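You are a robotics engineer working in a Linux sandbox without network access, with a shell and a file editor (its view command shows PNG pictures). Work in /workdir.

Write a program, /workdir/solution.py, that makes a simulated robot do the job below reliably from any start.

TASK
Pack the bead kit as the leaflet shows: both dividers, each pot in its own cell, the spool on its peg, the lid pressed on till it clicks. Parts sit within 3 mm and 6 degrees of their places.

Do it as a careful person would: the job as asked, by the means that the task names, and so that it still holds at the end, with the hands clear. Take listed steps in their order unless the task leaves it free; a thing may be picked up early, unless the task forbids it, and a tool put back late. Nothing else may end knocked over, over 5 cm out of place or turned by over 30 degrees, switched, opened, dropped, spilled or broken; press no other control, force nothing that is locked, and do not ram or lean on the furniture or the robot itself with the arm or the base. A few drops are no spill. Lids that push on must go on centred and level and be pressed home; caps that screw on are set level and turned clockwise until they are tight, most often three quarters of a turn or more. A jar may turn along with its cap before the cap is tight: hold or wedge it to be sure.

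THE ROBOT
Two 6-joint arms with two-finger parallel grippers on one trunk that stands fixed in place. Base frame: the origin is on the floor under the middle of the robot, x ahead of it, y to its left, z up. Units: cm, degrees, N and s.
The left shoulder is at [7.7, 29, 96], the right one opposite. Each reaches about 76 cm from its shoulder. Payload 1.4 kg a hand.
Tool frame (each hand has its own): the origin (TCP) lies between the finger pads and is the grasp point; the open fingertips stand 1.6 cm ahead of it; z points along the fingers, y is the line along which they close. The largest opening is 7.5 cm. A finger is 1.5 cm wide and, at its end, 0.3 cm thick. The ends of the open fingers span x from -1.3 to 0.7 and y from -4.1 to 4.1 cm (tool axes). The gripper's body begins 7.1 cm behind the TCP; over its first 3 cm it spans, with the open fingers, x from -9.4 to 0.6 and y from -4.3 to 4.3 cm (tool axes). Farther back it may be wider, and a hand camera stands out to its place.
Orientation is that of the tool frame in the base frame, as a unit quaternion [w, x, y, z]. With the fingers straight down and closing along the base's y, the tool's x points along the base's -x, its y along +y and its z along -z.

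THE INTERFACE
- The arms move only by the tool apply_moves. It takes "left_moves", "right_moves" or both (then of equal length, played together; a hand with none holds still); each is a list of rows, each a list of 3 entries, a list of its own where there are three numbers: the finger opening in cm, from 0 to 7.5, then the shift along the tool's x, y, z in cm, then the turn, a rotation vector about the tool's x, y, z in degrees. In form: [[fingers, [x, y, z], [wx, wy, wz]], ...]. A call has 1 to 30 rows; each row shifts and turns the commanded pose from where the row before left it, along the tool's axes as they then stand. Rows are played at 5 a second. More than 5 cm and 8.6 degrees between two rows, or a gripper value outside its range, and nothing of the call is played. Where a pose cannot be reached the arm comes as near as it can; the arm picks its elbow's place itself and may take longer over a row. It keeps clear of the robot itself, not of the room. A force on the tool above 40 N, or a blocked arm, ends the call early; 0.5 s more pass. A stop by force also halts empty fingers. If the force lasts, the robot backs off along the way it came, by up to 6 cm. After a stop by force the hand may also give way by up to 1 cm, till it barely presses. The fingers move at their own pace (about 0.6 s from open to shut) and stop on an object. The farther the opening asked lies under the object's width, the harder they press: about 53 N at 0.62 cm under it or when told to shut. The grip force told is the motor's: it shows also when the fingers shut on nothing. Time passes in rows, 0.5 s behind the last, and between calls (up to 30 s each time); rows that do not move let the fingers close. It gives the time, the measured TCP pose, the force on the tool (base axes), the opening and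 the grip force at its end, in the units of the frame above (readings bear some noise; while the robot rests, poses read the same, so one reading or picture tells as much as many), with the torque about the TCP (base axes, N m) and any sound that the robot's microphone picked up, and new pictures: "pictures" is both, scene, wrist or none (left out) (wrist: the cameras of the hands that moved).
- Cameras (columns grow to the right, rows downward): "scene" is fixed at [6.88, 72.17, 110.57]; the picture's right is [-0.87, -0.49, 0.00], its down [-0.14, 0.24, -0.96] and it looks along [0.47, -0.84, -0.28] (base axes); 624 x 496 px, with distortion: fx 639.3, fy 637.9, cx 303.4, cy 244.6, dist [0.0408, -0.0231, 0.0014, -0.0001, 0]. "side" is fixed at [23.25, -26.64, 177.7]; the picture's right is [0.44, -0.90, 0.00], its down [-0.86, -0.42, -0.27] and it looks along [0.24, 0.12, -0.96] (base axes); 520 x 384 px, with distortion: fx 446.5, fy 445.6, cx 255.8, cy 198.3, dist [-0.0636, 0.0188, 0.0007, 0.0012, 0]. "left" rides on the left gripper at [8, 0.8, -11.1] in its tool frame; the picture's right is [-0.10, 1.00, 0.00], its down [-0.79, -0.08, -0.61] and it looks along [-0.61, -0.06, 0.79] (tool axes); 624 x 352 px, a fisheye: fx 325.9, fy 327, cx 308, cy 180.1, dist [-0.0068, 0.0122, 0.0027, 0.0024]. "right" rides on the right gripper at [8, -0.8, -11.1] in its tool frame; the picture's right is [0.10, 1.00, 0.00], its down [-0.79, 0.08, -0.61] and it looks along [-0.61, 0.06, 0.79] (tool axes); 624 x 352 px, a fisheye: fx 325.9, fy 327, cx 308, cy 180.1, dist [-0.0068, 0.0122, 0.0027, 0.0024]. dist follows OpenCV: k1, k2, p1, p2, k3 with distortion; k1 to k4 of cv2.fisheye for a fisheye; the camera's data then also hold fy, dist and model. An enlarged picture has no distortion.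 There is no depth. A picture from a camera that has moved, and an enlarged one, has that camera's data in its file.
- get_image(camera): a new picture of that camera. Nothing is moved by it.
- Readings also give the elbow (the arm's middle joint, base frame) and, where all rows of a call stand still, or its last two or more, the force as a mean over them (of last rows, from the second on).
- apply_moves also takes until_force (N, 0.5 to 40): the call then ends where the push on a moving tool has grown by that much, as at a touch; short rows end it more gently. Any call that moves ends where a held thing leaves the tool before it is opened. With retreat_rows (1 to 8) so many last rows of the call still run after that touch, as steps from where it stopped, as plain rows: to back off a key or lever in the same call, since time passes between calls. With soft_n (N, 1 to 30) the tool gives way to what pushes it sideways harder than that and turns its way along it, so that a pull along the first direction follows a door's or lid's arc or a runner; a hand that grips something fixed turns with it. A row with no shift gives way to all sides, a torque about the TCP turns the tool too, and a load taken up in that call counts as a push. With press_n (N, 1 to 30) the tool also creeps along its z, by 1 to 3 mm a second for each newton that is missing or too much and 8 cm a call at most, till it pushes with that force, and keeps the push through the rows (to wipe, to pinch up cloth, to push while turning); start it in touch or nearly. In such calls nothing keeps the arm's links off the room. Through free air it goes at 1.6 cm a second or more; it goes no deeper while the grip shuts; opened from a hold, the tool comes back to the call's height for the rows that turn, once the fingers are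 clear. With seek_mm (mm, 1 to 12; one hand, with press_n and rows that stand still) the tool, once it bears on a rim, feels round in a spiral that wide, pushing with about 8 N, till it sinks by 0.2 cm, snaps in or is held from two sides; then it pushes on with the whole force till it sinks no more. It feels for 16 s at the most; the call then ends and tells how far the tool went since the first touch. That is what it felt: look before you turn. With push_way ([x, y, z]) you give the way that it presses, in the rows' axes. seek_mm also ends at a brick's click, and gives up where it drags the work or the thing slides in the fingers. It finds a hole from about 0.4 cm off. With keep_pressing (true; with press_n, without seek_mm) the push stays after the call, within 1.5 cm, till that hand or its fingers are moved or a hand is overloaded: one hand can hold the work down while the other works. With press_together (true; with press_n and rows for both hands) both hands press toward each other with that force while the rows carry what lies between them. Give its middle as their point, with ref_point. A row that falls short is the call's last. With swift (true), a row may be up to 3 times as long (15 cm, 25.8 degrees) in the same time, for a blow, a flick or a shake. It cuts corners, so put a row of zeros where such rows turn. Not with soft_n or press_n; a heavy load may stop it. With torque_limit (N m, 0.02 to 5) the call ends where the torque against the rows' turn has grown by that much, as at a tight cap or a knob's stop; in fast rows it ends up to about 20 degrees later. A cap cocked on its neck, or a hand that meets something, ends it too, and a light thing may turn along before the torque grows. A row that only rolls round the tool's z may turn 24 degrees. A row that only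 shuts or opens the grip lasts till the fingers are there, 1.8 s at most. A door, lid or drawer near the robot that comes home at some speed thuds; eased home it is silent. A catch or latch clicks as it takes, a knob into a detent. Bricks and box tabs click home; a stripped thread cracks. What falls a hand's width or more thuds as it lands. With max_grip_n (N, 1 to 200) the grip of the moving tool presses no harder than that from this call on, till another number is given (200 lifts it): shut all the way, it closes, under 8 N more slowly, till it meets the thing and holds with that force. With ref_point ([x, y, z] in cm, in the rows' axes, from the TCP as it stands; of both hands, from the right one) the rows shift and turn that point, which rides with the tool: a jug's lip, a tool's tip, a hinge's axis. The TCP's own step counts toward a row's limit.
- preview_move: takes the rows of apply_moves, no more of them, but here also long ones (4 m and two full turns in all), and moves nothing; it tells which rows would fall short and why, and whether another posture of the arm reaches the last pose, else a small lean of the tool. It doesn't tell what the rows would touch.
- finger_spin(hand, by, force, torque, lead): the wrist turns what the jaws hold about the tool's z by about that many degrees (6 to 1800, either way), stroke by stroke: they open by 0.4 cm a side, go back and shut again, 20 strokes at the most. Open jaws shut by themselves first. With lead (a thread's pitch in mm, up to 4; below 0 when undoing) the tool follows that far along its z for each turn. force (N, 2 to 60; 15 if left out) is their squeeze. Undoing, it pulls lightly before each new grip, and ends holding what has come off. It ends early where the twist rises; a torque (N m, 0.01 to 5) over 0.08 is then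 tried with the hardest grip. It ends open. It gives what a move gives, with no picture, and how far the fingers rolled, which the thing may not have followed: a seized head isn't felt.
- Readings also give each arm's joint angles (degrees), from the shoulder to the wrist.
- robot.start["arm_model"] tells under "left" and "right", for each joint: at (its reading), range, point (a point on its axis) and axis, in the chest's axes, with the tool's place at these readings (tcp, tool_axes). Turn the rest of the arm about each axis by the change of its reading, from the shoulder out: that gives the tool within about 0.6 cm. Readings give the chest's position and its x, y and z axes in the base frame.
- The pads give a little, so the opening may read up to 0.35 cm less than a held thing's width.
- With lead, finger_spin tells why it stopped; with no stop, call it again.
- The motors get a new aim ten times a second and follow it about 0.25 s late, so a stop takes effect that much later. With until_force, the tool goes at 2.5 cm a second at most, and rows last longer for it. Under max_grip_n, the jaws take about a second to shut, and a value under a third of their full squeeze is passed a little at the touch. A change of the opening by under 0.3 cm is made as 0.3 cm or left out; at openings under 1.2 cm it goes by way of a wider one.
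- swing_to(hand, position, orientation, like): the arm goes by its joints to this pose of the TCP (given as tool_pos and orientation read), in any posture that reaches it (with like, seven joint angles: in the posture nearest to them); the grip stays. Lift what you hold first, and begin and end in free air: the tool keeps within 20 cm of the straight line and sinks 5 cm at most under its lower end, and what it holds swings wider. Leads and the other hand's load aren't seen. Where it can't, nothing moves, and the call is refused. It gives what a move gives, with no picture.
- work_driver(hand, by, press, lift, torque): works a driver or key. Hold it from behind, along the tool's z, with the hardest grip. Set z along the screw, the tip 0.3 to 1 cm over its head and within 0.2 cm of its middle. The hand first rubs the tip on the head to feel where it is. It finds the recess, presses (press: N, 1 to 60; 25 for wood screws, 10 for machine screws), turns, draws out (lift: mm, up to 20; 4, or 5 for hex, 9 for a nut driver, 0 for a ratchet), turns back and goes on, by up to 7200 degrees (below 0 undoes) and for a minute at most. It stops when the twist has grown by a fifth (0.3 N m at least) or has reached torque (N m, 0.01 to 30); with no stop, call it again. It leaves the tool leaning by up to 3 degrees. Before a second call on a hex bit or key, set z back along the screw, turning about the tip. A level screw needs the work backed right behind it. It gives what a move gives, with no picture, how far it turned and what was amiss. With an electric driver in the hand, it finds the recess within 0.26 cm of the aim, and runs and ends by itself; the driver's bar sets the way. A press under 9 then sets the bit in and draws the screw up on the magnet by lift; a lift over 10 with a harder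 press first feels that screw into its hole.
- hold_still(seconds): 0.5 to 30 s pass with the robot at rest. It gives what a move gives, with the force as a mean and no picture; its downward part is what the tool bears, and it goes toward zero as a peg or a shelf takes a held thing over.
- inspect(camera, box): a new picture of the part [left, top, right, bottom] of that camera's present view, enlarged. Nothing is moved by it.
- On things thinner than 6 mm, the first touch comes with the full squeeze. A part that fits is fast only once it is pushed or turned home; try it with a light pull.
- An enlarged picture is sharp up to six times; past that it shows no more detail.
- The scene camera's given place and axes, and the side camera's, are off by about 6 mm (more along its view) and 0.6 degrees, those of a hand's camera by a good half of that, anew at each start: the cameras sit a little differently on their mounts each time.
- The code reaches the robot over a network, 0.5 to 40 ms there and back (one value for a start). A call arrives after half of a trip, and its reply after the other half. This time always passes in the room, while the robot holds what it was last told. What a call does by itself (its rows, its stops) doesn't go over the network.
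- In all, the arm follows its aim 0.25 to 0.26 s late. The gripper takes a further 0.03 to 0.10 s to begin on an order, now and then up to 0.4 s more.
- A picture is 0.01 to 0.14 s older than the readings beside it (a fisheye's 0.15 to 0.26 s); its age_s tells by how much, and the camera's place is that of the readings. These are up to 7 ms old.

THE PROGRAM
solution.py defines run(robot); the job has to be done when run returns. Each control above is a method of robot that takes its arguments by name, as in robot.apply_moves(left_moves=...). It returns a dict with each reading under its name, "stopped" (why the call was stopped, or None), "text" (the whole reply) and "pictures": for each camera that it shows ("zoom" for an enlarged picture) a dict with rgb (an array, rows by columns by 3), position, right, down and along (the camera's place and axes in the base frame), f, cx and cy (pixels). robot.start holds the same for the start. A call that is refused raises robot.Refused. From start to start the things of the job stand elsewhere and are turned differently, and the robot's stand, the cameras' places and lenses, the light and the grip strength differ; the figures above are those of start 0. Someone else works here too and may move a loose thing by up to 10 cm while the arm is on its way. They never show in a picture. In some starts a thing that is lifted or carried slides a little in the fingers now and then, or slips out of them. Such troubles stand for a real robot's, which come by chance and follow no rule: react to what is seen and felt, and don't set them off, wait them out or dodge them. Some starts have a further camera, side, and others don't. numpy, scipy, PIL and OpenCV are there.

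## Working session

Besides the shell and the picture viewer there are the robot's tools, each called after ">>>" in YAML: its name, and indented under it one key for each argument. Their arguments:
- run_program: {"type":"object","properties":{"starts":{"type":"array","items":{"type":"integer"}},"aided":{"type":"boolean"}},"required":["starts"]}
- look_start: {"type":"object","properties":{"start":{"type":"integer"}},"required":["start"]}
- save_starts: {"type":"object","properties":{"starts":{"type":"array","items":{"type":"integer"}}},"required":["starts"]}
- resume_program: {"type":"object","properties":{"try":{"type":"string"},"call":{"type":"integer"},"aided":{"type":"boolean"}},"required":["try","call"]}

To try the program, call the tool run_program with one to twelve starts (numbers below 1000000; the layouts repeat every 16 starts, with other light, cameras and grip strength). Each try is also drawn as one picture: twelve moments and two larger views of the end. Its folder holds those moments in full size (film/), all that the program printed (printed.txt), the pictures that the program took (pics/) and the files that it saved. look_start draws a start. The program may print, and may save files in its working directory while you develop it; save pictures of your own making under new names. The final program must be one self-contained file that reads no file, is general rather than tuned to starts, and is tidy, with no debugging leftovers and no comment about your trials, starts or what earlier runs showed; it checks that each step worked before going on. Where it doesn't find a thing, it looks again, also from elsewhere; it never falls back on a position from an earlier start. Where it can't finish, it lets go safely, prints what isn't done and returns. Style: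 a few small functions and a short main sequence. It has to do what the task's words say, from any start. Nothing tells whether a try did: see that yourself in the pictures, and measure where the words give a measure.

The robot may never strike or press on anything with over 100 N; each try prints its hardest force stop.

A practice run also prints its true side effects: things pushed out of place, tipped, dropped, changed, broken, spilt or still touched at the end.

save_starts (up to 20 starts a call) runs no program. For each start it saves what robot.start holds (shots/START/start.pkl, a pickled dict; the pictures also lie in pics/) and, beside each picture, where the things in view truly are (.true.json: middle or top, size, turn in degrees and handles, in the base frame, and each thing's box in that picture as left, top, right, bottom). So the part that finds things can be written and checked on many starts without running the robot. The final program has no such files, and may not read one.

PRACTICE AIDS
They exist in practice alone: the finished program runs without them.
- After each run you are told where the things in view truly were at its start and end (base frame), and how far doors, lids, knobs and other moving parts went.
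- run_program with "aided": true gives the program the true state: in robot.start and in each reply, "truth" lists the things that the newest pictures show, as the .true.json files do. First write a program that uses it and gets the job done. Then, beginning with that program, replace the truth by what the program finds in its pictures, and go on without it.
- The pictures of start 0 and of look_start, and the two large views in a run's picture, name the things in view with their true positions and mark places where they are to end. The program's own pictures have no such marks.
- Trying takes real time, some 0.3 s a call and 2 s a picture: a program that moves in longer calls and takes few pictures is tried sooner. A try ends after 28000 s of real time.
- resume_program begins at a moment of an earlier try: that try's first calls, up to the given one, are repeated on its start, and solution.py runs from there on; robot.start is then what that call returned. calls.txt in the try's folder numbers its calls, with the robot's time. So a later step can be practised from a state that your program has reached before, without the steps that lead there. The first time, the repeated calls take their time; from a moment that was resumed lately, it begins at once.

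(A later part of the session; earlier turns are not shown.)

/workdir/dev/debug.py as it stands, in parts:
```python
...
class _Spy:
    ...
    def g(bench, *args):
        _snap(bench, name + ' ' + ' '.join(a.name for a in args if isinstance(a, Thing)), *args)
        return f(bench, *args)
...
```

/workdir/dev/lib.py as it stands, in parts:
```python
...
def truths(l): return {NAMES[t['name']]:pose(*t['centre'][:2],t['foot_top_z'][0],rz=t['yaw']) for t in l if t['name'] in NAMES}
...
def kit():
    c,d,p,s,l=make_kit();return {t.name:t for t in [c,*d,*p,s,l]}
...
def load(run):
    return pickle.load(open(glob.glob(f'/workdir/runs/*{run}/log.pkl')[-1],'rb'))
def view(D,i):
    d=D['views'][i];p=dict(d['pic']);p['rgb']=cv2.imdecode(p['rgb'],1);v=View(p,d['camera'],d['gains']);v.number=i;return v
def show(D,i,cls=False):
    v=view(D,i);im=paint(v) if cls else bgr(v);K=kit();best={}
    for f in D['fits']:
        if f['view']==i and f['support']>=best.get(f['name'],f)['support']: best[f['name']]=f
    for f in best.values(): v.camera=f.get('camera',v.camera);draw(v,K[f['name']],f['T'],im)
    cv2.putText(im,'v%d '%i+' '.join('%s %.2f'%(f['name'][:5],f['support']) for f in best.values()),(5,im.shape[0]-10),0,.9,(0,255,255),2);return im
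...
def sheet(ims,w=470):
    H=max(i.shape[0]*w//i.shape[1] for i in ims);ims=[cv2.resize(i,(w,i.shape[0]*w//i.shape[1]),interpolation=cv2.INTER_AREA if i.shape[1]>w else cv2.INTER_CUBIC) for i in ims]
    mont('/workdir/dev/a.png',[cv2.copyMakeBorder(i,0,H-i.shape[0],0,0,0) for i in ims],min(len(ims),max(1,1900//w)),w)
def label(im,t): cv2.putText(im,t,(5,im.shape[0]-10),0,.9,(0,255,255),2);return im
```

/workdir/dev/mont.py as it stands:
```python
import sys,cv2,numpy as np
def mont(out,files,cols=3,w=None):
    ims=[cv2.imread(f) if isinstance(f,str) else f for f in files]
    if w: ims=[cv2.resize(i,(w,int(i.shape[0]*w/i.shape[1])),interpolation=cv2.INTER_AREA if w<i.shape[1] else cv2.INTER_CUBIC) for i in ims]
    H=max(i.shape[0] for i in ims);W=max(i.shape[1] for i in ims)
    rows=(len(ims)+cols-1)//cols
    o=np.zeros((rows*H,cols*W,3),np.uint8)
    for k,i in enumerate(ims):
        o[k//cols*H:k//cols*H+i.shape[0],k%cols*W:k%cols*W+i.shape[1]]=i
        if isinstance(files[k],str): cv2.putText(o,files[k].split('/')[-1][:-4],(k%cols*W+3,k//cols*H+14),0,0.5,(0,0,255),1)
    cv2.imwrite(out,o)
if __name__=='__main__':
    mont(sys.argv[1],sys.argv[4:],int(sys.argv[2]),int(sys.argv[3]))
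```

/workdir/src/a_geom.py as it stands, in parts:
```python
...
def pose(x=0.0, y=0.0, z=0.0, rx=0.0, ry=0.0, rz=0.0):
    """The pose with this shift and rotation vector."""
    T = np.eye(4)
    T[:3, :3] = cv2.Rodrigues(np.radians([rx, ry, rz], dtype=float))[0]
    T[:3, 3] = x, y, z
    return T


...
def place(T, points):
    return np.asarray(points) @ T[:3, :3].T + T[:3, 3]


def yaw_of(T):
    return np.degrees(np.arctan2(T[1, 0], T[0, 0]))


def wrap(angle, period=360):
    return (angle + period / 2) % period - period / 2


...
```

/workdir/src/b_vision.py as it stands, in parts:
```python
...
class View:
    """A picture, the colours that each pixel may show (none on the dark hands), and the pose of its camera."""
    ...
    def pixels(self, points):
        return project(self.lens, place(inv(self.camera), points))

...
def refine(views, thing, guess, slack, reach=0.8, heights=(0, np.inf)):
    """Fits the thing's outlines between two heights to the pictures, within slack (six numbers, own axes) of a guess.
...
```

```bash
cd /workdir; cat dev/lib.py; echo ------; cat dev/s11.py; echo ------; cat dev/s10.py | head -60; echo -----; cat dev/rs.py; cat dev/lg.sh; cat dev/sv.py; ls dev; ls -d */ | head -30
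```

```text
import sys,glob,json,pickle,time,os;sys.path.insert(0,'/workdir/dev')
for f in sorted(glob.glob('/workdir/src/*.py')): exec(compile(open(f).read(),f,'exec'))
from mont import mont
np.set_printoptions(precision=2,suppress=True,linewidth=200,floatmode='fixed',sign=' ')
PAL=np.uint8([[120,120,120],[0,0,0],[200,60,150],[255,255,255],[0,200,0],[130,130,0],[180,100,255],[0,255,255],[255,120,0],[0,120,255]])
def campose(p):
    T=np.eye(4);T[:3,:3]=cv2.Rodrigues(cv2.Rodrigues(np.array([p['right'],p['down'],p['along']]).T)[0])[0];T[:3,3]=p['position'];return T
def bgr(v): return np.clip(v.rgb[:,:,::-1],0,255).astype(np.uint8).copy()
PAL=np.uint8([[120,120,120],[0,0,0],[70,110,140],[200,60,150],[255,255,255],[0,200,0],[130,130,0],[180,100,255],[0,255,255],[255,120,0],[0,120,255]])
NAMES={'purple bead case':'case','pink bead pot':'pink pot','yellow bead pot':'yellow pot','blue bead pot':'blue pot','orange bead pot':'orange pot','elastic cord spool':'spool','clear case lid':'lid','long divider':'long divider','short divider':'short divider'}
def truths(l): return {NAMES[t['name']]:pose(*t['centre'][:2],t['foot_top_z'][0],rz=t['yaw']) for t in l if t['name'] in NAMES}
def layout(s): return truths(sum((json.load(open(f))['things'] for f in glob.glob(f'/workdir/shots/{s%16}/pics/*.true.json')),[]))
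def kit():
    c,d,p,s,l=make_kit();return {t.name:t for t in [c,*d,*p,s,l]}
def draw(v,thing,T,im=None,col=(0,0,255)):
    im=bgr(v) if im is None else im
    for *c,pts in thing.shapes:
        X,N=outline(v,T,pts)
        for a in v.pixels(place(T,X)):
            if np.abs(a).max()<3000: cv2.circle(im,tuple(np.round(a*8).astype(int).tolist()),6,col,-1,cv2.LINE_AA,3)
    return im
def note(*a): print(*['%.2f' % x if isinstance(x, (float, np.floating)) else x for x in a])
def load(run):
    return pickle.load(open(glob.glob(f'/workdir/runs/*{run}/log.pkl')[-1],'rb'))
def view(D,i):
    d=D['views'][i];p=dict(d['pic']);p['rgb']=cv2.imdecode(p['rgb'],1);v=View(p,d['camera'],d['gains']);v.number=i;return v
def show(D,i,cls=False):
    v=view(D,i);im=paint(v) if cls else bgr(v);K=kit();best={}
    for f in D['fits']:
        if f['view']==i and f['support']>=best.get(f['name'],f)['support']: best[f['name']]=f
    for f in best.values(): v.camera=f.get('camera',v.camera);draw(v,K[f['name']],f['T'],im)
    cv2.putText(im,'v%d '%i+' '.join('%s %.2f'%(f['name'][:5],f['support']) for f in best.values()),(5,im.shape[0]-10),0,.9,(0,255,255),2);return im
def reading(D,i):
    "last reply with joint readings before view i, and the side of the view"
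    k=D['views'][i]['call'];side=D['calls'][k-1][1]['camera']
    while 'left_joint angles' not in D['calls'][k-1][2]: k-=1
    return D['calls'][k-1][2],side

def paint(v):
    im=np.zeros(v.rgb.shape,np.uint8)
    for bit,c in((SEEN,(120,120,120)),(WOOD,(70,110,140)),(PURPLE,(200,60,150)),(PALE,(255,255,255)),(GREEN,(0,200,0)),(TEAL,(130,130,0)),(PINK,(180,100,255)),(YELLOW,(0,255,255)),(BLUE,(255,120,0)),(ORANGE,(0,120,255))): im[v.colours&bit>0]=c
    im[v.colours&(PALE|PURPLE)==PALE|PURPLE]=(255,190,230)
    return im
def drawfit(v,thing,T,im):
    for a,b,corners in thing.shapes:
        P,N=outline(v,T,corners);px=v.pixels(place(T,P));o=find_edges(v,px,N,4,a,b)
        vis=v.shows(px[:,None]+N[:,None]*[[-2],[4]],a|b).all(1)
        for p,d,k in zip(px,o,vis):
            col=(0,255,0) if abs(d)<1.3 else (0,255,255) if np.isfinite(d) else (0,0,255) if k else (255,0,0)
            if np.abs(p).max()<3000: cv2.circle(im,tuple(np.round(p*8).astype(int).tolist()),9,col,-1,cv2.LINE_AA,3)
    return im
def sheet(ims,w=470):
    H=max(i.shape[0]*w//i.shape[1] for i in ims);ims=[cv2.resize(i,(w,i.shape[0]*w//i.shape[1]),interpolation=cv2.INTER_AREA if i.shape[1]>w else cv2.INTER_CUBIC) for i in ims]
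    mont('/workdir/dev/a.png',[cv2.copyMakeBorder(i,0,H-i.shape[0],0,0,0) for i in ims],min(len(ims),max(1,1900//w)),w)
def label(im,t): cv2.putText(im,t,(5,im.shape[0]-10),0,.9,(0,255,255),2);return im
------
import lib
from lib import *
lib.note=lambda *a:0
C=pickle.load(open('CAL.pkl','rb'));K=kit();case=K['case'];base=list(case.shapes)
class R: pass
r=R();r.start=pickle.load(open('/workdir/shots/0/start.pkl','rb'))
def mk(c):
    d=c['d'];p=dict(d['pic']);p['rgb']=cv2.imdecode(p['rgb'],1);return View(p,d['camera'],d['gains'])
PP=PURPLE|PALE
def rim(i,z=None): return (PP,PP,prism(16.6-2*i,9.4-2*i,z or 3-i,z or 3-i,0.3-i))
body=lambda lo,i=0.1:(PP,WOOD,np.vstack([prism(16.6, 9.4, lo, 2.9, 0.3), prism(16.6-2*i, 9.4-2*i, 0, RIM, 0.2)]))
part=(PP,PP,base[1][2])
src=open('/workdir/src/b_vision.py').read()
def thr(t):
    exec(src[src.index('def find_edges'):src.index('def edges_near')].replace('> 6,','> %s,'%t),lib.__dict__)
V={'base':(base,6),'pp':([body(.1),part],6),'pp3':([body(.1),part],3),'rim':([body(.1),part,rim(.03)],6),'rim3':([body(.1),part,rim(.03)],3),'rim0':([body(.1),part,rim(0,2.95)],6),'rim.06':([body(.1),part,rim(.06)],6),'rim3hi':([body(.2,.2),part,rim(.03)],3)}
if __name__=='__main__':
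  views=[[mk(c) for c in s] for _,s in C]
  for name in sys.argv[1:]:
    case.shapes,t=V[name];thr(t);o=[];SU=[];TL=[]
    for (run,s),vs in zip(C,views):
        B=Bench(r);H={h.side:h for h in B.hands};L=[]
        for c,v in zip(s,vs):
            T,su=refine([v],case,c['f']['guess'],*c['f']['args']);h=H[c['side']];h.correct(c['offset']);SU.append(su)
            L.append((h,c['q'],inv(h.pose_at(c['q']))@T))
        for h in B.hands: h.correct(np.zeros(6))
        B.solve_offsets([L]);w=B.solve_offsets([L])
        G=np.array([gap(h.pose_at(q)@T,B.case.pose) for h,q,T in L]);o.append((w,*np.sqrt((G**2).mean(0)),B.table-74,*(B.case.pose[:2,3]-c['t']['centre'][:2])))
    o=np.array(o);print(name,'sup %.2f low %d'%(np.mean(SU),np.sum(np.array(SU)<.7)),'worst',np.sort(o[:,0])[-5:],'rms',np.sqrt((o[:,1:7]**2).mean(0)).round(3).tolist(),'table,xy',o[:,7:].mean(0),o[:,7:].std(0),flush=True)
------
from lib import *
C=[]
for r in sorted(glob.glob('/workdir/runs/02[12]_start*/log.pkl')):
    D=pickle.load(open(r,'rb'));F=[f for f in D['fits'] if f['name']=='case' and f['args'][0][2]==3][:48];S=[]
    for a,b in zip(F[::2],F[1::2]):
        d=D['views'][a['view']];t=d['truth']['case'];side=D['calls'][d['call']-1][1]['camera']
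        f=min((a,b),key=lambda f:abs(wrap(yaw_of(f['guess'])-t['yaw'])))
        p=[p for p in D['plays'] if p['side']==side and p['call']<=d['call']][-1]
        S.append(dict(f=f,d=d,side=side,q=p['q'],offset=p['offset'],t=t))
    for k in range(0,len(S)-7,8):
        s=S[k:k+8]
        if len({tuple(x['t']['centre']) for x in s})==1 and all(abs(wrap(yaw_of(x['f']['guess'])-x['t']['yaw']))<20 for x in s) and not(k and '37' in r): C.append((r.split('/')[-2],s))
pickle.dump(C,open('CAL.pkl','wb'));print(len(C))
-----
# rs.py run label-substring [body-file]: builds solution.py that resumes from that snapshot
import sys,pickle,glob,base64,os,zlib
D=pickle.load(open(glob.glob(f'/workdir/runs/*{sys.argv[1]}/log.pkl')[-1],'rb'))
call,(label,blob)=[(c,s) for c,s in D['snaps'].items() if sys.argv[2] in s[0] or sys.argv[2]==str(c)][0]
body=open(sys.argv[3]).read() if len(sys.argv)>3 else ''
fn=label.split()[0]
open('/tmp/resume.py','w').write(body+f'''

import base64, zlib
def run(robot):
    bench, args = _restore(robot, zlib.decompress(base64.b64decode({base64.b64encode(zlib.compress(blob))!r})))
    {fn}(bench, *args)
''')
os.system('/workdir/build.sh /tmp/resume.py');print(label,call)
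#!/bin/sh
# lg.sh run [grep -v pattern]
grep -v -E "^ +(File|~|\^)|^    |^Traceback|^$" /workdir/runs/$1/out.txt | sed -E 's/ +/ /g; s/\[ /[/g' | cut -c1-${W:-170}
# sv.py run views... [c] [wN] : montage of views with fits
from lib import *
a=sys.argv[1:];cls='c' in a;w=[int(x[1:]) for x in a if x[0]=='w'] or [400];ims=[]
for x in a:
    if 'start' in x: D=load(x)
    elif x[0].isdigit():
        r=[int(k) for k in x.split('-')]
        for i in range(r[0],min(r[-1]+1,len(D['views']))):
            ims.append(show(D,i))
            if cls: ims.append(show(D,i,True))
H=max(i.shape[0] for i in ims);ims=[cv2.copyMakeBorder(i,0,H-i.shape[0],0,0,0) for i in ims]
mont('/workdir/dev/a.png',ims,min(len(ims),max(1,1900//w[0])),w[0])
CAL.pkl
D.pkl
F.pkl
L.pkl
S.pkl
SP.pkl
a.png
arm.py
b.png
base.py
crop.py
debug.py
e_job_old.py
ed.py
fake.py
fin.py
fr.py
fr2.py
kin.py
l1.py
l2.py
l3.py
lg.sh
lib.py
mont.py
o1.txt
o2.txt
pl.py
raw.py
rel.py
rs.py
s1.py
s10.py
s11.py
s12.py
s2.py
s3.py
s4.py
s5.py
s6.py
s7.py
s8.py
s9.py
sheet_left.png
sheet_right.png
sheet_scene.png
sheet_side.png
src_013
src_018
src_019
src_021
src_old
sv.py
t1.py
t10.py
t11.py
t2.py
t3.py
t4.py
t5.py
t6.py
t7.py
t8.py
t9.py
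tab.py
u1.py
u10.py
u2.py
u3.py
u4.py
u5.py
u6.py
u6a.txt
u6b.txt
u7.py
u8.py
u9.py
v1.py
v2.py
v3.py
vis.py
w0.py
w1.py
w2.py
w3.py
w4.py
w5.py
w6.py
w7.py
x1.py
x2.py
x3.py
x_zoom.py
y1.py
y2.py
y3.pkl
y3.py
y4.py
y5.py
y6.py
z1.py
z2.py
z3.py
z4.py
z5.py
z6.py
__pycache__/
dev/
pics/
runs/
shots/
src/
start0/
```

```bash
cd /workdir; cp -r src dev/src_022b; cat dev/s12.py; cat dev/fin.py; cat dev/ed.py; ls runs | tail -30; W=170 dev/lg.sh 022_start54 | grep -n -E "TROUBLE|blue" | head -40
```

```text
from lib import *
for run,k in (('022_start43',184),('022_start47',518),('022_start46',511),('021_start33',205)):
    D=load(run);print('==',run)
    for n,kw,r in D['calls'][k-4:k+2]:
        if n!='apply_moves': continue
        s='left' if 'left_moves' in kw else 'right';rows=kw[s+'_moves']
        print(r['time'],len(rows),'open',rows[0][0],'max %.1f %.1f'%(max(norm(x[1]) for x in rows),max(norm(x[2]) for x in rows)),r[s+'_tool_pos'],'w',r[s+'_gripper_width'],'grip',r[s+'_grip_force'],r[s+'_contact_force'],r.get('heard'),str(r['stopped'])[:50])
from lib import *
K=kit()
for run in sys.argv[1:]:
    D=load(run);T={n:truths([t])[n] for n,t in D['truth'].items()};c=T['case']
    ys=[yaw_of(c)]+[yaw_of(c)+wrap(yaw_of(T[n])-yaw_of(c),90) for n in ('long divider','short divider','lid') if norm(T[n][:2,3]-c[:2,3])<4]
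    c=pose(*c[:3,3],rz=np.mean(ys))
    print(run[4:],' '.join('%s %s'%(n[:4],(six(inv(c)@T[n])[:3]-K[n].seat[:3,3]).round(2).tolist()) for n in list(K)[1:]))
    L=[l for l in open(f'/workdir/runs/{run}/out.txt') if 'CHECK' in l][-5:]
    print('     seen',' '.join(l.split('CHECK')[1].split()[0][:4]+str([float(x) for x in l.split('[')[1].split()[:2]]) for l in L))
def sub(f,*pairs):
    f='/workdir/src/'+f;s=open(f).read()
    for a,b in pairs:
        assert s.count(a)==1,(f,a,s.count(a))
        s=s.replace(a,b)
    open(f,'w').write(s)
017_start19
018_start19
019_start22
019_start24
019_start28
019_start32
019_start33
019_start39
020_start22
020_start25
020_start26
020_start30
020_start31
020_start33
021_start22
021_start25
021_start26
021_start30
021_start31
021_start33
022_start34
022_start36
022_start37
022_start42
022_start43
022_start45
022_start46
022_start47
022_start49
022_start54
20: 160 c75 v31 find blue pot [39.70 3.10 73.88 0.00 0.00 0.00] 0.77
27: 160 c75 v31 case to [45.54 4.41 73.88 0.00 0.00 147.94] cost 11.21 ['blue pot', 'spool']
28: 160 c75 v31 plan blue pot 0.56 ('right', array([39.00, -29.00, 0.00]), 'pitch', 10)
29: 171 c78 v32 sight blue pot [40.07 3.12 73.91 0.09 -0.03 44.04] moved [0.37 0.02 0.03] score 0.87 support 0.71
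214: 680 c397 v124 SNAP pack blue pot
215: 680 c397 v124 plan blue pot 4.37 ('right', array([46.80, 1.40, 13.08]), 'pitch', 20)
216: 686 c400 v125 sight blue pot [38.67 -28.62 74.12 0.04 0.02 45.92] moved [-0.37 0.30 0.24] score 0.82 support 0.85
221: 706 c410 v127 SEEN blue pot [-0.19 -0.07 5.37 0.12 0.18 -45.19] change [-0.17 0.04 0.44 0.08 -0.13 -0.00] support 0.50
225: 714 c416 v129 SEEN blue pot [0.50 -0.14 3.34 -0.14 -0.76 -44.79] change [0.04 -0.09 -0.05 -0.18 -0.06 -0.00] support 0.39
229: 716 c420 v131 SEEN blue pot [0.39 -0.08 3.45 -0.29 -0.46 -44.79] change [-0.01 0.04 0.03 -0.07 -0.11 0.00] support 0.43
233: 719 c423 v133 SEEN blue pot [-0.23 0.16 1.67 -0.45 1.45 -44.82] change [-0.01 0.07 0.01 -0.00 -0.07 -0.00] support 0.40
237: 723 c428 v135 SEEN blue pot [0.95 0.42 1.43 0.11 -1.14 -44.82] change [-0.09 0.58 0.36 0.14 -0.09 -0.00] support 0.21
238: 723 c428 v135 TROUBLE the blue pot is not where it was held
244: 779 c455 v141 find blue pot [40.50 -28.50 73.87 0.00 0.00 0.00] 0.77
249: 786 c458 v143 SNAP pack blue pot
250: 786 c458 v143 plan blue pot 4.23 ('right', array([46.20, 1.96, 13.06]), 'pitch', 20)
251: 792 c461 v144 sight blue pot [39.89 -28.75 74.07 0.02 0.03 45.64] moved [-0.61 -0.25 0.19] score 0.83 support 0.80
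256: 815 c472 v146 SEEN blue pot [0.23 0.83 5.58 -0.42 -0.35 -60.03] change [-0.23 0.00 0.28 -0.21 -0.10 0.00] support 0.59
260: 820 c476 v148 SEEN blue pot [0.46 -0.24 3.37 0.06 -1.03 -60.15] change [-0.00 0.04 0.02 0.08 -0.13 -0.00] support 0.55
264: 821 c479 v150 SEEN blue pot [0.31 -0.21 3.30 0.07 -0.87 -60.13] change [0.04 -0.00 -0.01 0.14 -0.11 -0.00] support 0.53
268: 823 c482 v152 SEEN blue pot [-0.13 -0.16 1.92 -0.48 0.71 -60.13] change [0.03 -0.07 -0.06 -0.24 -0.01 -0.00] support 0.51
272: 825 c485 v154 SEEN blue pot [0.56 -0.27 0.88 0.08 -1.11 -60.04] change [0.01 -0.03 -0.03 -0.21 0.01 -0.00] support 0.52
276: 828 c489 v156 SEEN blue pot [0.31 -0.05 0.74 0.20 -0.61 -59.96] change [0.00 0.01 0.03 -0.03 -0.04 0.00] support 0.51
280: 830 c492 v158 SEEN blue pot [0.16 -0.02 0.38 -0.12 0.01 -59.98] change [0.01 0.01 0.04 -0.16 -0.02 0.00] support 0.54
284: 830 c494 v160 SEEN blue pot [0.13 -0.05 0.36 -0.14 0.06 -59.99] change [0.01 -0.03 -0.01 -0.04 -0.01 -0.00] support 0.38
288: 832 c497 v162 SEEN blue pot [0.17 0.40 0.60 -0.21 0.46 -59.99] change [-0.19 0.41 0.56 -0.06 0.06 -0.00] support 0.22
289: 832 c497 v162 TROUBLE the blue pot is not where it was held
295: 889 c524 v168 find blue pot [40.30 -27.10 73.87 0.00 0.00 0.00] 0.70
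300: 897 c527 v170 SNAP pack blue pot
301: 897 c527 v170 plan blue pot 3.81 ('right', array([45.55, 1.83, 10.32]), 'pitch', 20)
302: 905 c530 v171 sight blue pot [39.59 -27.72 74.15 -0.05 -0.07 -0.98] moved [-0.71 -0.62 0.28] score 0.85 support 0.92
307: 924 c540 v173 SEEN blue pot [-0.07 1.25 5.23 -0.21 -0.30 -46.42] change [-0.55 0.03 0.24 -0.07 0.03 -0.00] support 0.57
311: 934 c548 v175 SEEN blue pot [0.53 -0.11 3.44 0.24 -1.35 -44.89] change [0.02 -0.05 -0.03 0.15 0.08 -0.00] support 0.52
315: 937 c552 v177 SEEN blue pot [0.19 -0.05 3.26 0.20 -0.69 -44.89] change [0.01 -0.04 -0.04 -0.02 0.09 0.00] support 0.50
319: 939 c555 v179 SEEN blue pot [-0.42 0.13 1.69 0.09 1.30 -44.90] change [0.02 0.02 0.00 0.04 0.05 -0.00] support 0.46
323: 944 c561 v181 SEEN blue pot [0.43 -0.24 0.86 -0.10 -1.02 -45.21] change [0.00 0.01 -0.01 -0.07 -0.00 -0.00] support 0.56
327: 947 c565 v183 SEEN blue pot [0.40 -0.20 0.86 -0.09 -0.88 -45.18] change [-0.00 -0.01 0.01 -0.06 -0.01 -0.00] support 0.52
331: 949 c568 v185 SEEN blue pot [0.47 0.42 0.68 0.07 -0.20 -45.18] change [-0.13 0.63 0.41 0.14 0.09 -0.00] support 0.30
332: 949 c568 v185 TROUBLE the blue pot is not where it was held
338:1005 c595 v191 find blue pot [40.30 -27.30 73.87 0.00 0.00 0.00] 0.78
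```

```bash
cd /workdir/dev; cat > p1.py <<'E'
from lib import *
D=load('022_start54');ims=[]
for i in (134,135,161,162,184,185):
    v=view(D,i);raw=np.clip(v.rgb[:,:,::-1]*1.8,0,255).astype(np.uint8)
    ims+= [raw,show(D,i,True)]
sheet(ims,470)
E
python3 p1.py
```

```text
(no output)
```

View /workdir/dev/a.png

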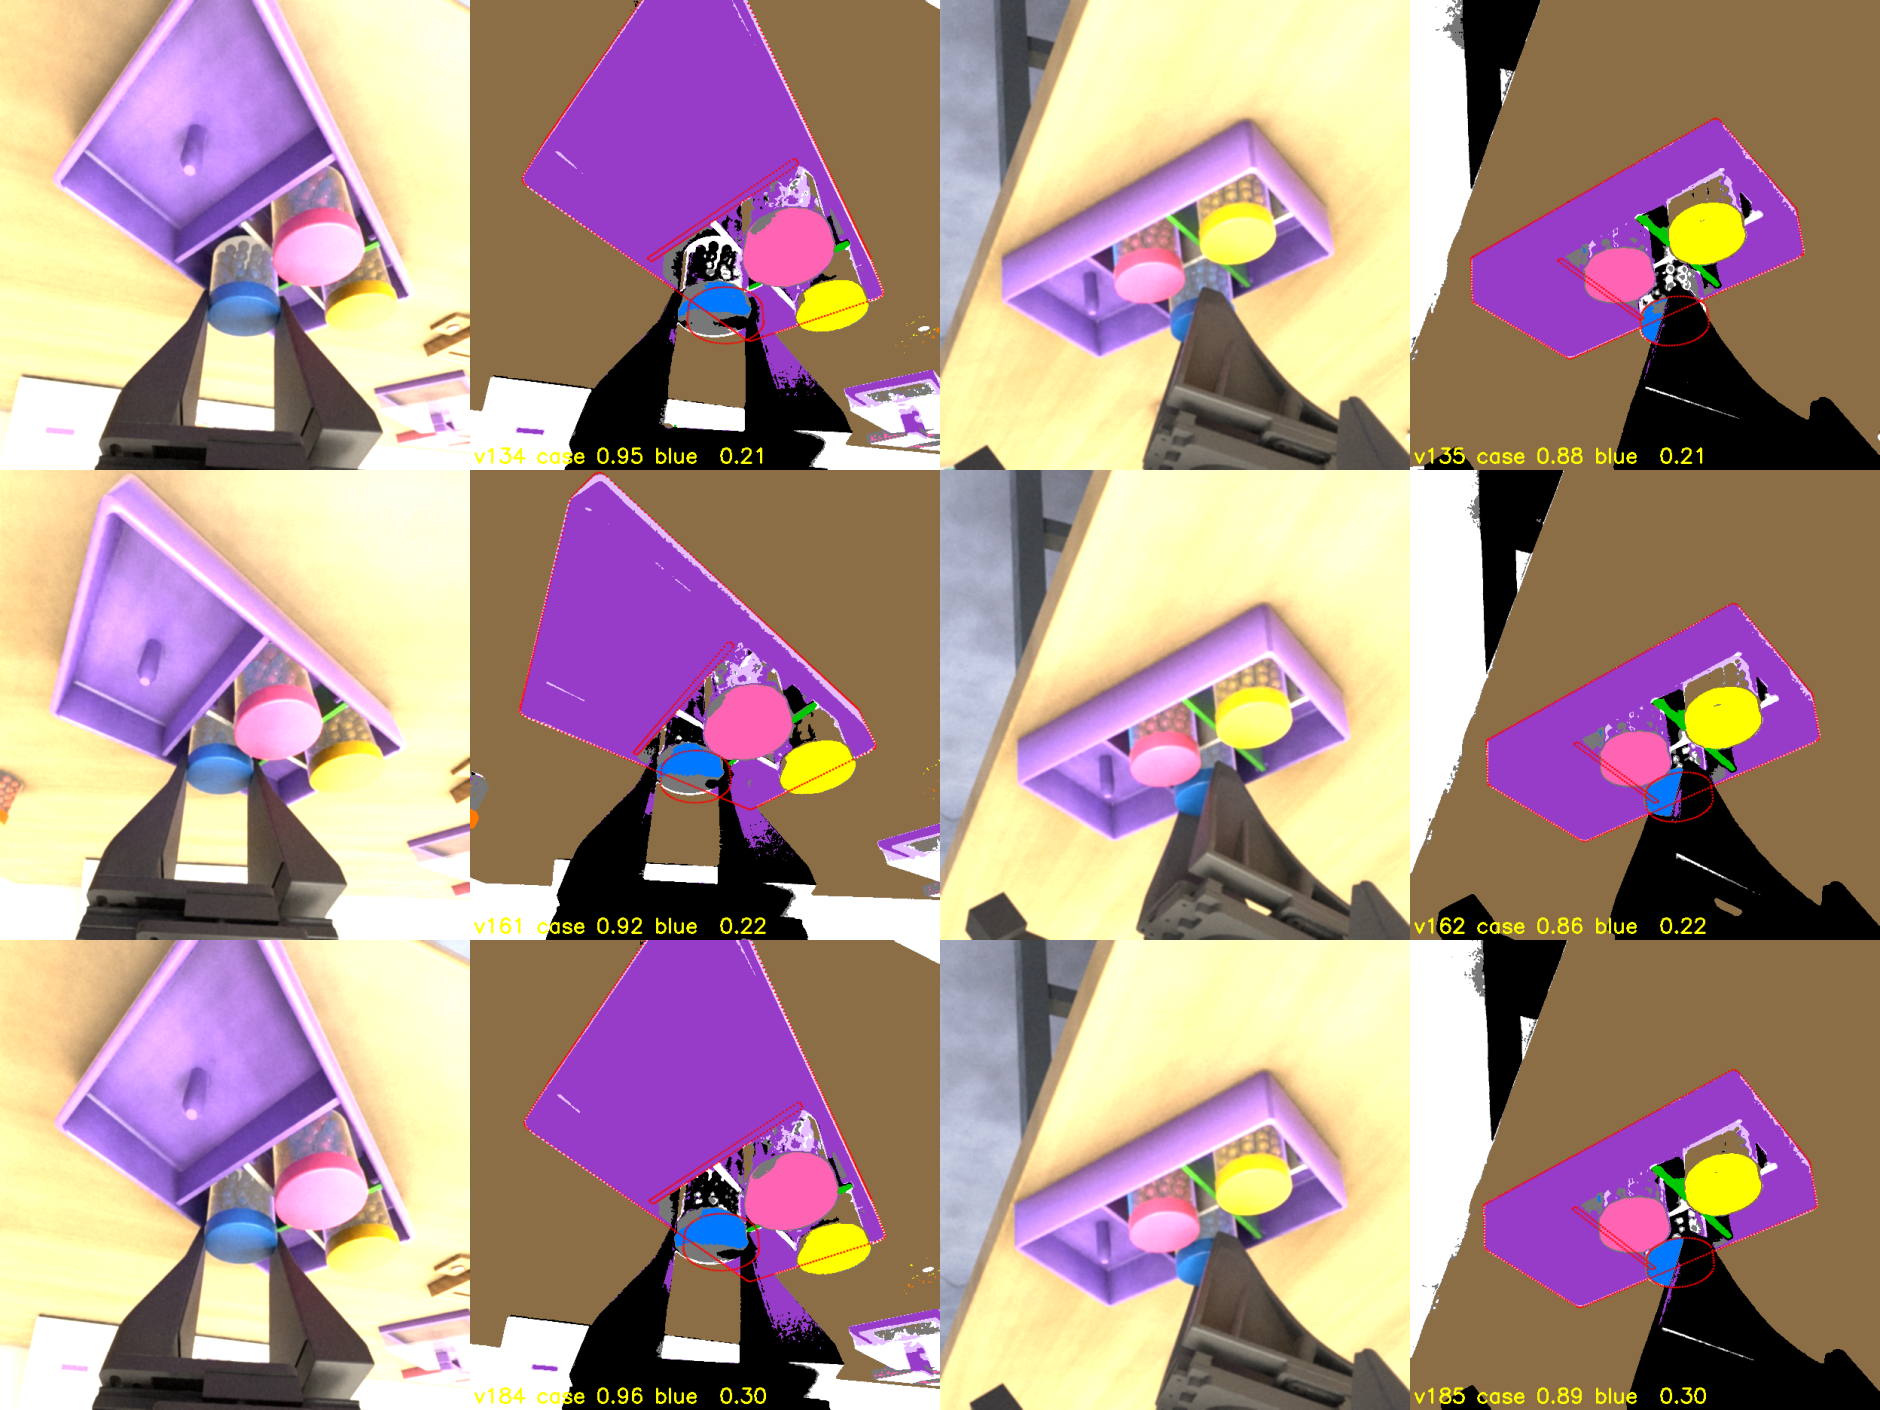

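```bash
cd /workdir/dev; cat > p2.py <<'E'
from lib import *
K=kit();S={n:[] for n in K if 'pot' in n};out={n:[] for n in S}
for r in sorted(glob.glob('/workdir/runs/02[012]_start*/log.pkl')):
    D=pickle.load(open(r,'rb'));seen=set()
    for f in D['fits'][::1]:
        if 'pot' in f['name'] and f['support']>0.45 and f['view']%3==0:
            v=view(D,f['view']);v.camera=f['camera'];hsv=cv2.cvtColor(v.rgb,cv2.COLOR_RGB2HSV)
            px=v.pixels(place(f['T'],K[f['name']].shapes[0][2]));m=np.zeros(hsv.shape[:2],np.uint8)
            if abs(px).max()>3000: continue
            cv2.fillConvexPoly(m,cv2.convexHull(np.int32(px)),1)
            i=cv2.erode(m,np.ones((7,7)));o=cv2.dilate(m,np.ones((25,25)))-cv2.dilate(m,np.ones((9,9)))
            if i.sum()>100:
                S[f['name']].append(hsv[i>0][::7]);out[f['name']].append(hsv[o>0][::7])
pickle.dump((S,out),open('CAPS.pkl','wb'))
E
time python3 p2.py; cat > p3.py <<'E'
from lib import *
S,O=pickle.load(open('CAPS.pkl','rb'));ims=[]
for n,h0 in zip(S,(345,48,208,22)):
    a=np.vstack(S[n]);b=np.vstack(O[n])
    for (i,j,ri,rj) in((0,1,(-50,50),(0,1)),(2,1,(0,300),(0,1))):
        im=np.zeros((100,100,3))
        for c,x in((1,a),(2,b)):
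            x=x.copy();x[:,0]=wrap(x[:,0]-h0)
            if i==2: x=x[abs(x[:,0])<20]
            H=np.histogram2d(x[:,j],x[:,i],100,[rj,ri])[0];im[...,c]=np.log1p(H)*40
        im=cv2.resize(np.clip(im,0,255).astype(np.uint8),(470,470),interpolation=cv2.INTER_NEAREST)
        for k in range(10): im[k*47,::3]=128;im[::3,k*47]=128
        ims.append(label(im,n+(' hue %d+-50'%h0 if i==0 else ' val')))
sheet(ims)
E
python3 p3.py
```

```text
real	0m33.188s
user	0m32.309s
sys	0m1.129s
```

View /workdir/dev/a.png

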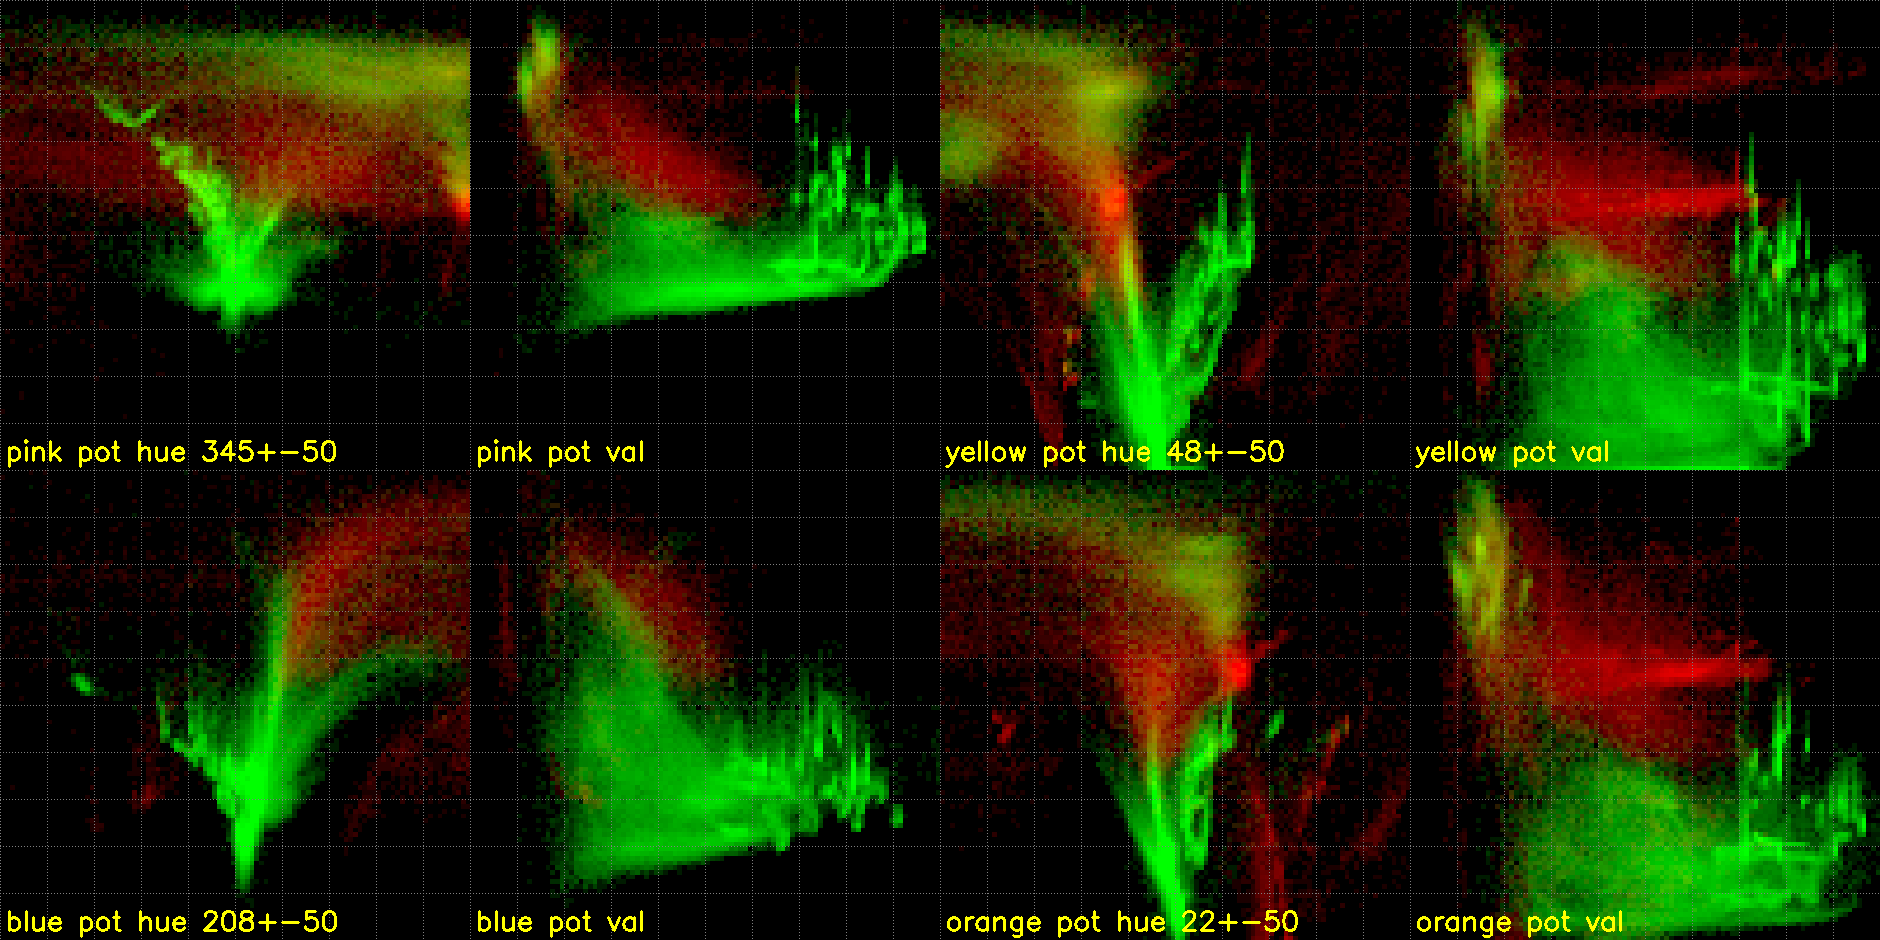

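```bash
cd /workdir/dev; cat > p4.py <<'E'
# collect observe/check events with truth
from lib import *
K=kit();EV=[];rng=np.random.default_rng(0)
for r in sorted(glob.glob('/workdir/runs/02[1-9]_start*/log.pkl')):
    D=pickle.load(open(r,'rb'));cf={}
    if not D['truth']: continue
    for f in D['fits']:
        if f['name']=='case' and f['support']>=cf.get(f['view'],f)['support']: cf[f['view']]=f
    for f in D['fits']:
        if f['name']!='case' and f['view']==f['views'][0] and all(v in cf for v in f['views']):
            vs=[dict(d=D['views'][v],cf=cf[v]) for v in f['views']];t=vs[-1]['d']['truth']
            check=f['args'][0][2] in(0.05,0.5)
            if f['name'] in t and (check and rng.random()<.5 or rng.random()<(0.45 if 'blue' in f['name'] else .2)):
                EV.append(dict(run=r.split('/')[-2],f=f,vs=vs,t=t,check=check,casepose=[g['camera'] for g in D['fits'] if g['view']==f['views'][-1] and g['name']==f['name']][0]@inv(vs[-1]['cf']['camera'])@vs[-1]['cf']['T']))
pickle.dump(EV,open('EV.pkl','wb'));print(len(EV),[(n,sum(e['f']['name']==n for e in EV)) for n in K]);print(EV[50]['t'][EV[50]['f']['name']])
E
time python3 p4.py; ls -la EV.pkl
```

```text
425 [('case', 0), ('long divider', 23), ('short divider', 37), ('pink pot', 82), ('yellow pot', 67), ('blue pot', 122), ('orange pot', 50), ('spool', 30), ('lid', 14)]
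{'name': 'short divider', 'centre': [38.6, 6.9, 79.5], 'size': [8.7, 0.3, 2.4], 'yaw': 146.0, 'tilt': 3, 'foot_top_z': [78.1, 80.9]}
-rw-r--r-- 1 agent agent 339585164 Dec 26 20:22 EV.pkl
real	0m2.123s
user	0m1.295s
sys	0m0.942s
```

```bash
cd /workdir/dev; cat > p5.py <<'E'
import lib
from lib import *
EV=pickle.load(open('EV.pkl','rb'))
def mk(d):
    p=dict(d['pic']);p['rgb']=cv2.imdecode(p['rgb'],1);return View(p,d['camera'],d['gains'])
def truth(e):
    t=e['t'];T={n:truths([x])[n] for n,x in t.items()};c=T['case']
    ys=[yaw_of(c)]+[yaw_of(c)+wrap(yaw_of(T[n])-yaw_of(c),90) for n in ('long divider','short divider') if norm(T[n][:2,3]-c[:2,3])<.3 and t[n]['centre'][2]<75.8]
    return place(inv(pose(*c[:3,3],rz=np.mean(ys))),t[e['f']['name']]['centre'])
def test(only=''):
    K=kit();R=[]
    for e in EV:
        f=e['f'];th=K[f['name']]
        if only not in th.name: continue
        views=[];cs=[]
        for x in e['vs']:
            v=mk(x['d']);seen,su=lib.refine([v],K['case'],x['cf']['guess'],*x['cf']['args']);v.camera=e['casepose']@inv(seen)@v.camera;views.append(v);cs.append(su)
        T,su=lib.refine(views,th,f['guess'],*f['args']);mid=[0,0,th.size[2]/2];t=truth(e)
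        R.append(dict(name=th.name,check=e['check'],run=e['run'],view=f['view'],err=place(inv(e['casepose'])@T,mid)-t,su=su,cs=min(cs),old=place(inv(e['casepose'])@f['T'],mid)-t,osu=f['support'],yaw=yaw_of(e['casepose']),z=t[2]))
    return R
def report(R,key='err',sk='su'):
    for n in K0:
        for c in (0,1):
            r=[x for x in R if x['name']==n and x['check']==c]
            if r:
                E=np.array([place(pose(rz=x['yaw']),x[key]) for x in r]);S=np.array([x[sk] for x in r])
                print('%-14s %s n%3d'%(n,'chk' if c else 'obs',len(r)),'mean',np.median(E,0),'rms',np.sqrt((E**2).mean(0)),'worst',np.sort(norm(E[:,:2],axis=1))[-3:],'sup %.2f'%S.mean(),np.sort(S)[:3],'case',np.sort([x['cs'] for x in r])[:2])
K0=list(kit())
if __name__=='__main__':
    R=test(*sys.argv[1:2]);report(R)
    if len(sys.argv)>2: print('old');report(R,'old','osu')
    pickle.dump(R,open('R.pkl','wb'))
E
time python3 p5.py '' old
```

```text
long divider   obs n 13 mean [ 0.02  0.02 -0.05] rms [ 0.05  0.05  0.05] worst [ 0.09  0.09  0.10] sup 0.79 [ 0.74  0.76  0.77] case [ 0.69  0.76]
long divider   chk n 10 mean [-0.01  0.05 -0.03] rms [ 0.03  0.06  0.06] worst [ 0.09  0.10  0.12] sup 0.64 [ 0.54  0.62  0.64] case [ 0.60  0.82]
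short divider  obs n 26 mean [ 0.00 -0.02  0.00] rms [ 0.05  0.06  0.04] worst [ 0.09  0.10  0.12] sup 0.76 [ 0.67  0.71  0.72] case [ 0.66  0.68]
short divider  chk n 11 mean [-0.04  0.00 -0.01] rms [ 0.05  0.04  0.02] worst [ 0.08  0.10  0.10] sup 0.72 [ 0.69  0.71  0.71] case [ 0.72  0.74]
pink pot       obs n 27 mean [-0.05  0.03  0.01] rms [ 0.07  0.06  0.05] worst [ 0.14  0.14  0.20] sup 0.73 [ 0.55  0.56  0.59] case [ 0.65  0.70]
pink pot       chk n 55 mean [ 0.01 -0.01  0.02] rms [ 0.04  0.04  0.03] worst [ 0.11  0.11  0.11] sup 0.87 [ 0.62  0.62  0.69] case [ 0.61  0.61]
yellow pot     obs n 28 mean [-0.01  0.01  0.02] rms [ 0.06  0.05  0.04] worst [ 0.14  0.15  0.16] sup 0.69 [ 0.45  0.53  0.54] case [ 0.44  0.54]
yellow pot     chk n 39 mean [ 0.00  0.01  0.01] rms [ 0.05  0.05  0.03] worst [ 0.12  0.13  0.14] sup 0.83 [ 0.50  0.54  0.58] case [ 0.61  0.62]
blue pot       obs n 72 mean [ 0.01  0.01  0.01] rms [ 0.08  0.05  0.05] worst [ 0.18  0.19  0.19] sup 0.63 [ 0.37  0.38  0.39] case [ 0.64  0.68]
blue pot       chk n 50 mean [ 0.01  0.01  0.01] rms [ 0.05  0.04  0.02] worst [ 0.12  0.13  0.15] sup 0.79 [ 0.53  0.59  0.66] case [ 0.58  0.61]
orange pot     obs n 23 mean [-0.00  0.01  0.06] rms [ 0.04  0.05  0.08] worst [ 0.09  0.10  0.12] sup 0.83 [ 0.69  0.71  0.74] case [ 0.77  0.77]
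orange pot     chk n 27 mean [-0.02 -0.03  0.01] rms [ 0.04  0.06  0.03] worst [ 0.14  0.15  0.15] sup 0.92 [ 0.71  0.71  0.78] case [ 0.62  0.65]
spool          obs n 17 mean [-0.01  0.03 -0.01] rms [ 0.07  0.06  0.05] worst [ 0.12  0.17  0.19] sup 0.71 [ 0.52  0.54  0.61] case [ 0.67  0.70]
spool          chk n 13 mean [-0.00  0.04 -0.00] rms [ 0.03  0.05  0.01] worst [ 0.06  0.07  0.09] sup 0.77 [ 0.59  0.63  0.64] case [ 0.58  0.61]
lid            obs n 14 mean [ 0.02  0.02 -0.02] rms [ 0.07  0.08  0.06] worst [ 0.13  0.15  0.21] sup 0.57 [ 0.50  0.51  0.51] case [ 0.70  0.74]
old
long divider   obs n 13 mean [ 0.02  0.03 -0.03] rms [ 0.04  0.04  0.04] worst [ 0.07  0.08  0.10] sup 0.78 [ 0.74  0.77  0.77] case [ 0.69  0.76]
long divider   chk n 10 mean [ 0.00  0.05  0.00] rms [ 0.04  0.07  0.05] worst [ 0.09  0.10  0.12] sup 0.64 [ 0.54  0.64  0.64] case [ 0.60  0.82]
short divider  obs n 26 mean [ 0.01 -0.01  0.01] rms [ 0.05  0.05  0.05] worst [ 0.12  0.12  0.12] sup 0.76 [ 0.68  0.70  0.71] case [ 0.66  0.68]
short divider  chk n 11 mean [-0.01  0.01 -0.00] rms [ 0.04  0.02  0.03] worst [ 0.06  0.08  0.10] sup 0.76 [ 0.71  0.72  0.72] case [ 0.72  0.74]
pink pot       obs n 27 mean [-0.05  0.02  0.02] rms [ 0.07  0.07  0.05] worst [ 0.14  0.14  0.17] sup 0.77 [ 0.59  0.61  0.61] case [ 0.65  0.70]
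pink pot       chk n 55 mean [ 0.01 -0.01  0.02] rms [ 0.05  0.04  0.03] worst [ 0.11  0.11  0.12] sup 0.87 [ 0.64  0.64  0.69] case [ 0.61  0.61]
yellow pot     obs n 28 mean [-0.01  0.00  0.02] rms [ 0.07  0.06  0.04] worst [ 0.14  0.16  0.18] sup 0.72 [ 0.43  0.52  0.53] case [ 0.44  0.54]
yellow pot     chk n 39 mean [ 0.03  0.01  0.02] rms [ 0.06  0.06  0.03] worst [ 0.13  0.13  0.13] sup 0.82 [ 0.49  0.53  0.56] case [ 0.61  0.62]
blue pot       obs n 72 mean [ 0.00  0.02  0.01] rms [ 0.07  0.05  0.05] worst [ 0.17  0.18  0.19] sup 0.64 [ 0.39  0.40  0.41] case [ 0.64  0.68]
blue pot       chk n 50 mean [ 0.01  0.01  0.02] rms [ 0.05  0.05  0.03] worst [ 0.12  0.15  0.16] sup 0.81 [ 0.54  0.60  0.70] case [ 0.58  0.61]
orange pot     obs n 23 mean [ 0.01  0.00  0.06] rms [ 0.05  0.05  0.07] worst [ 0.09  0.11  0.12] sup 0.84 [ 0.65  0.65  0.75] case [ 0.77  0.77]
orange pot     chk n 27 mean [-0.02 -0.03  0.02] rms [ 0.04  0.07  0.04] worst [ 0.15  0.15  0.15] sup 0.92 [ 0.64  0.69  0.74] case [ 0.62  0.65]
spool          obs n 17 mean [-0.02  0.03 -0.02] rms [ 0.07  0.06  0.05] worst [ 0.11  0.17  0.19] sup 0.75 [ 0.52  0.53  0.67] case [ 0.67  0.70]
spool          chk n 13 mean [ 0.00  0.04  0.00] rms [ 0.03  0.05  0.01] worst [ 0.07  0.07  0.10] sup 0.78 [ 0.62  0.64  0.68] case [ 0.58  0.61]
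lid            obs n 14 mean [ 0.02  0.02 -0.03] rms [ 0.06  0.08  0.07] worst [ 0.12  0.16  0.21] sup 0.57 [ 0.51  0.51  0.53] case [ 0.70  0.74]
real	1m18.022s
user	1m15.988s
sys	0m2.436s
```

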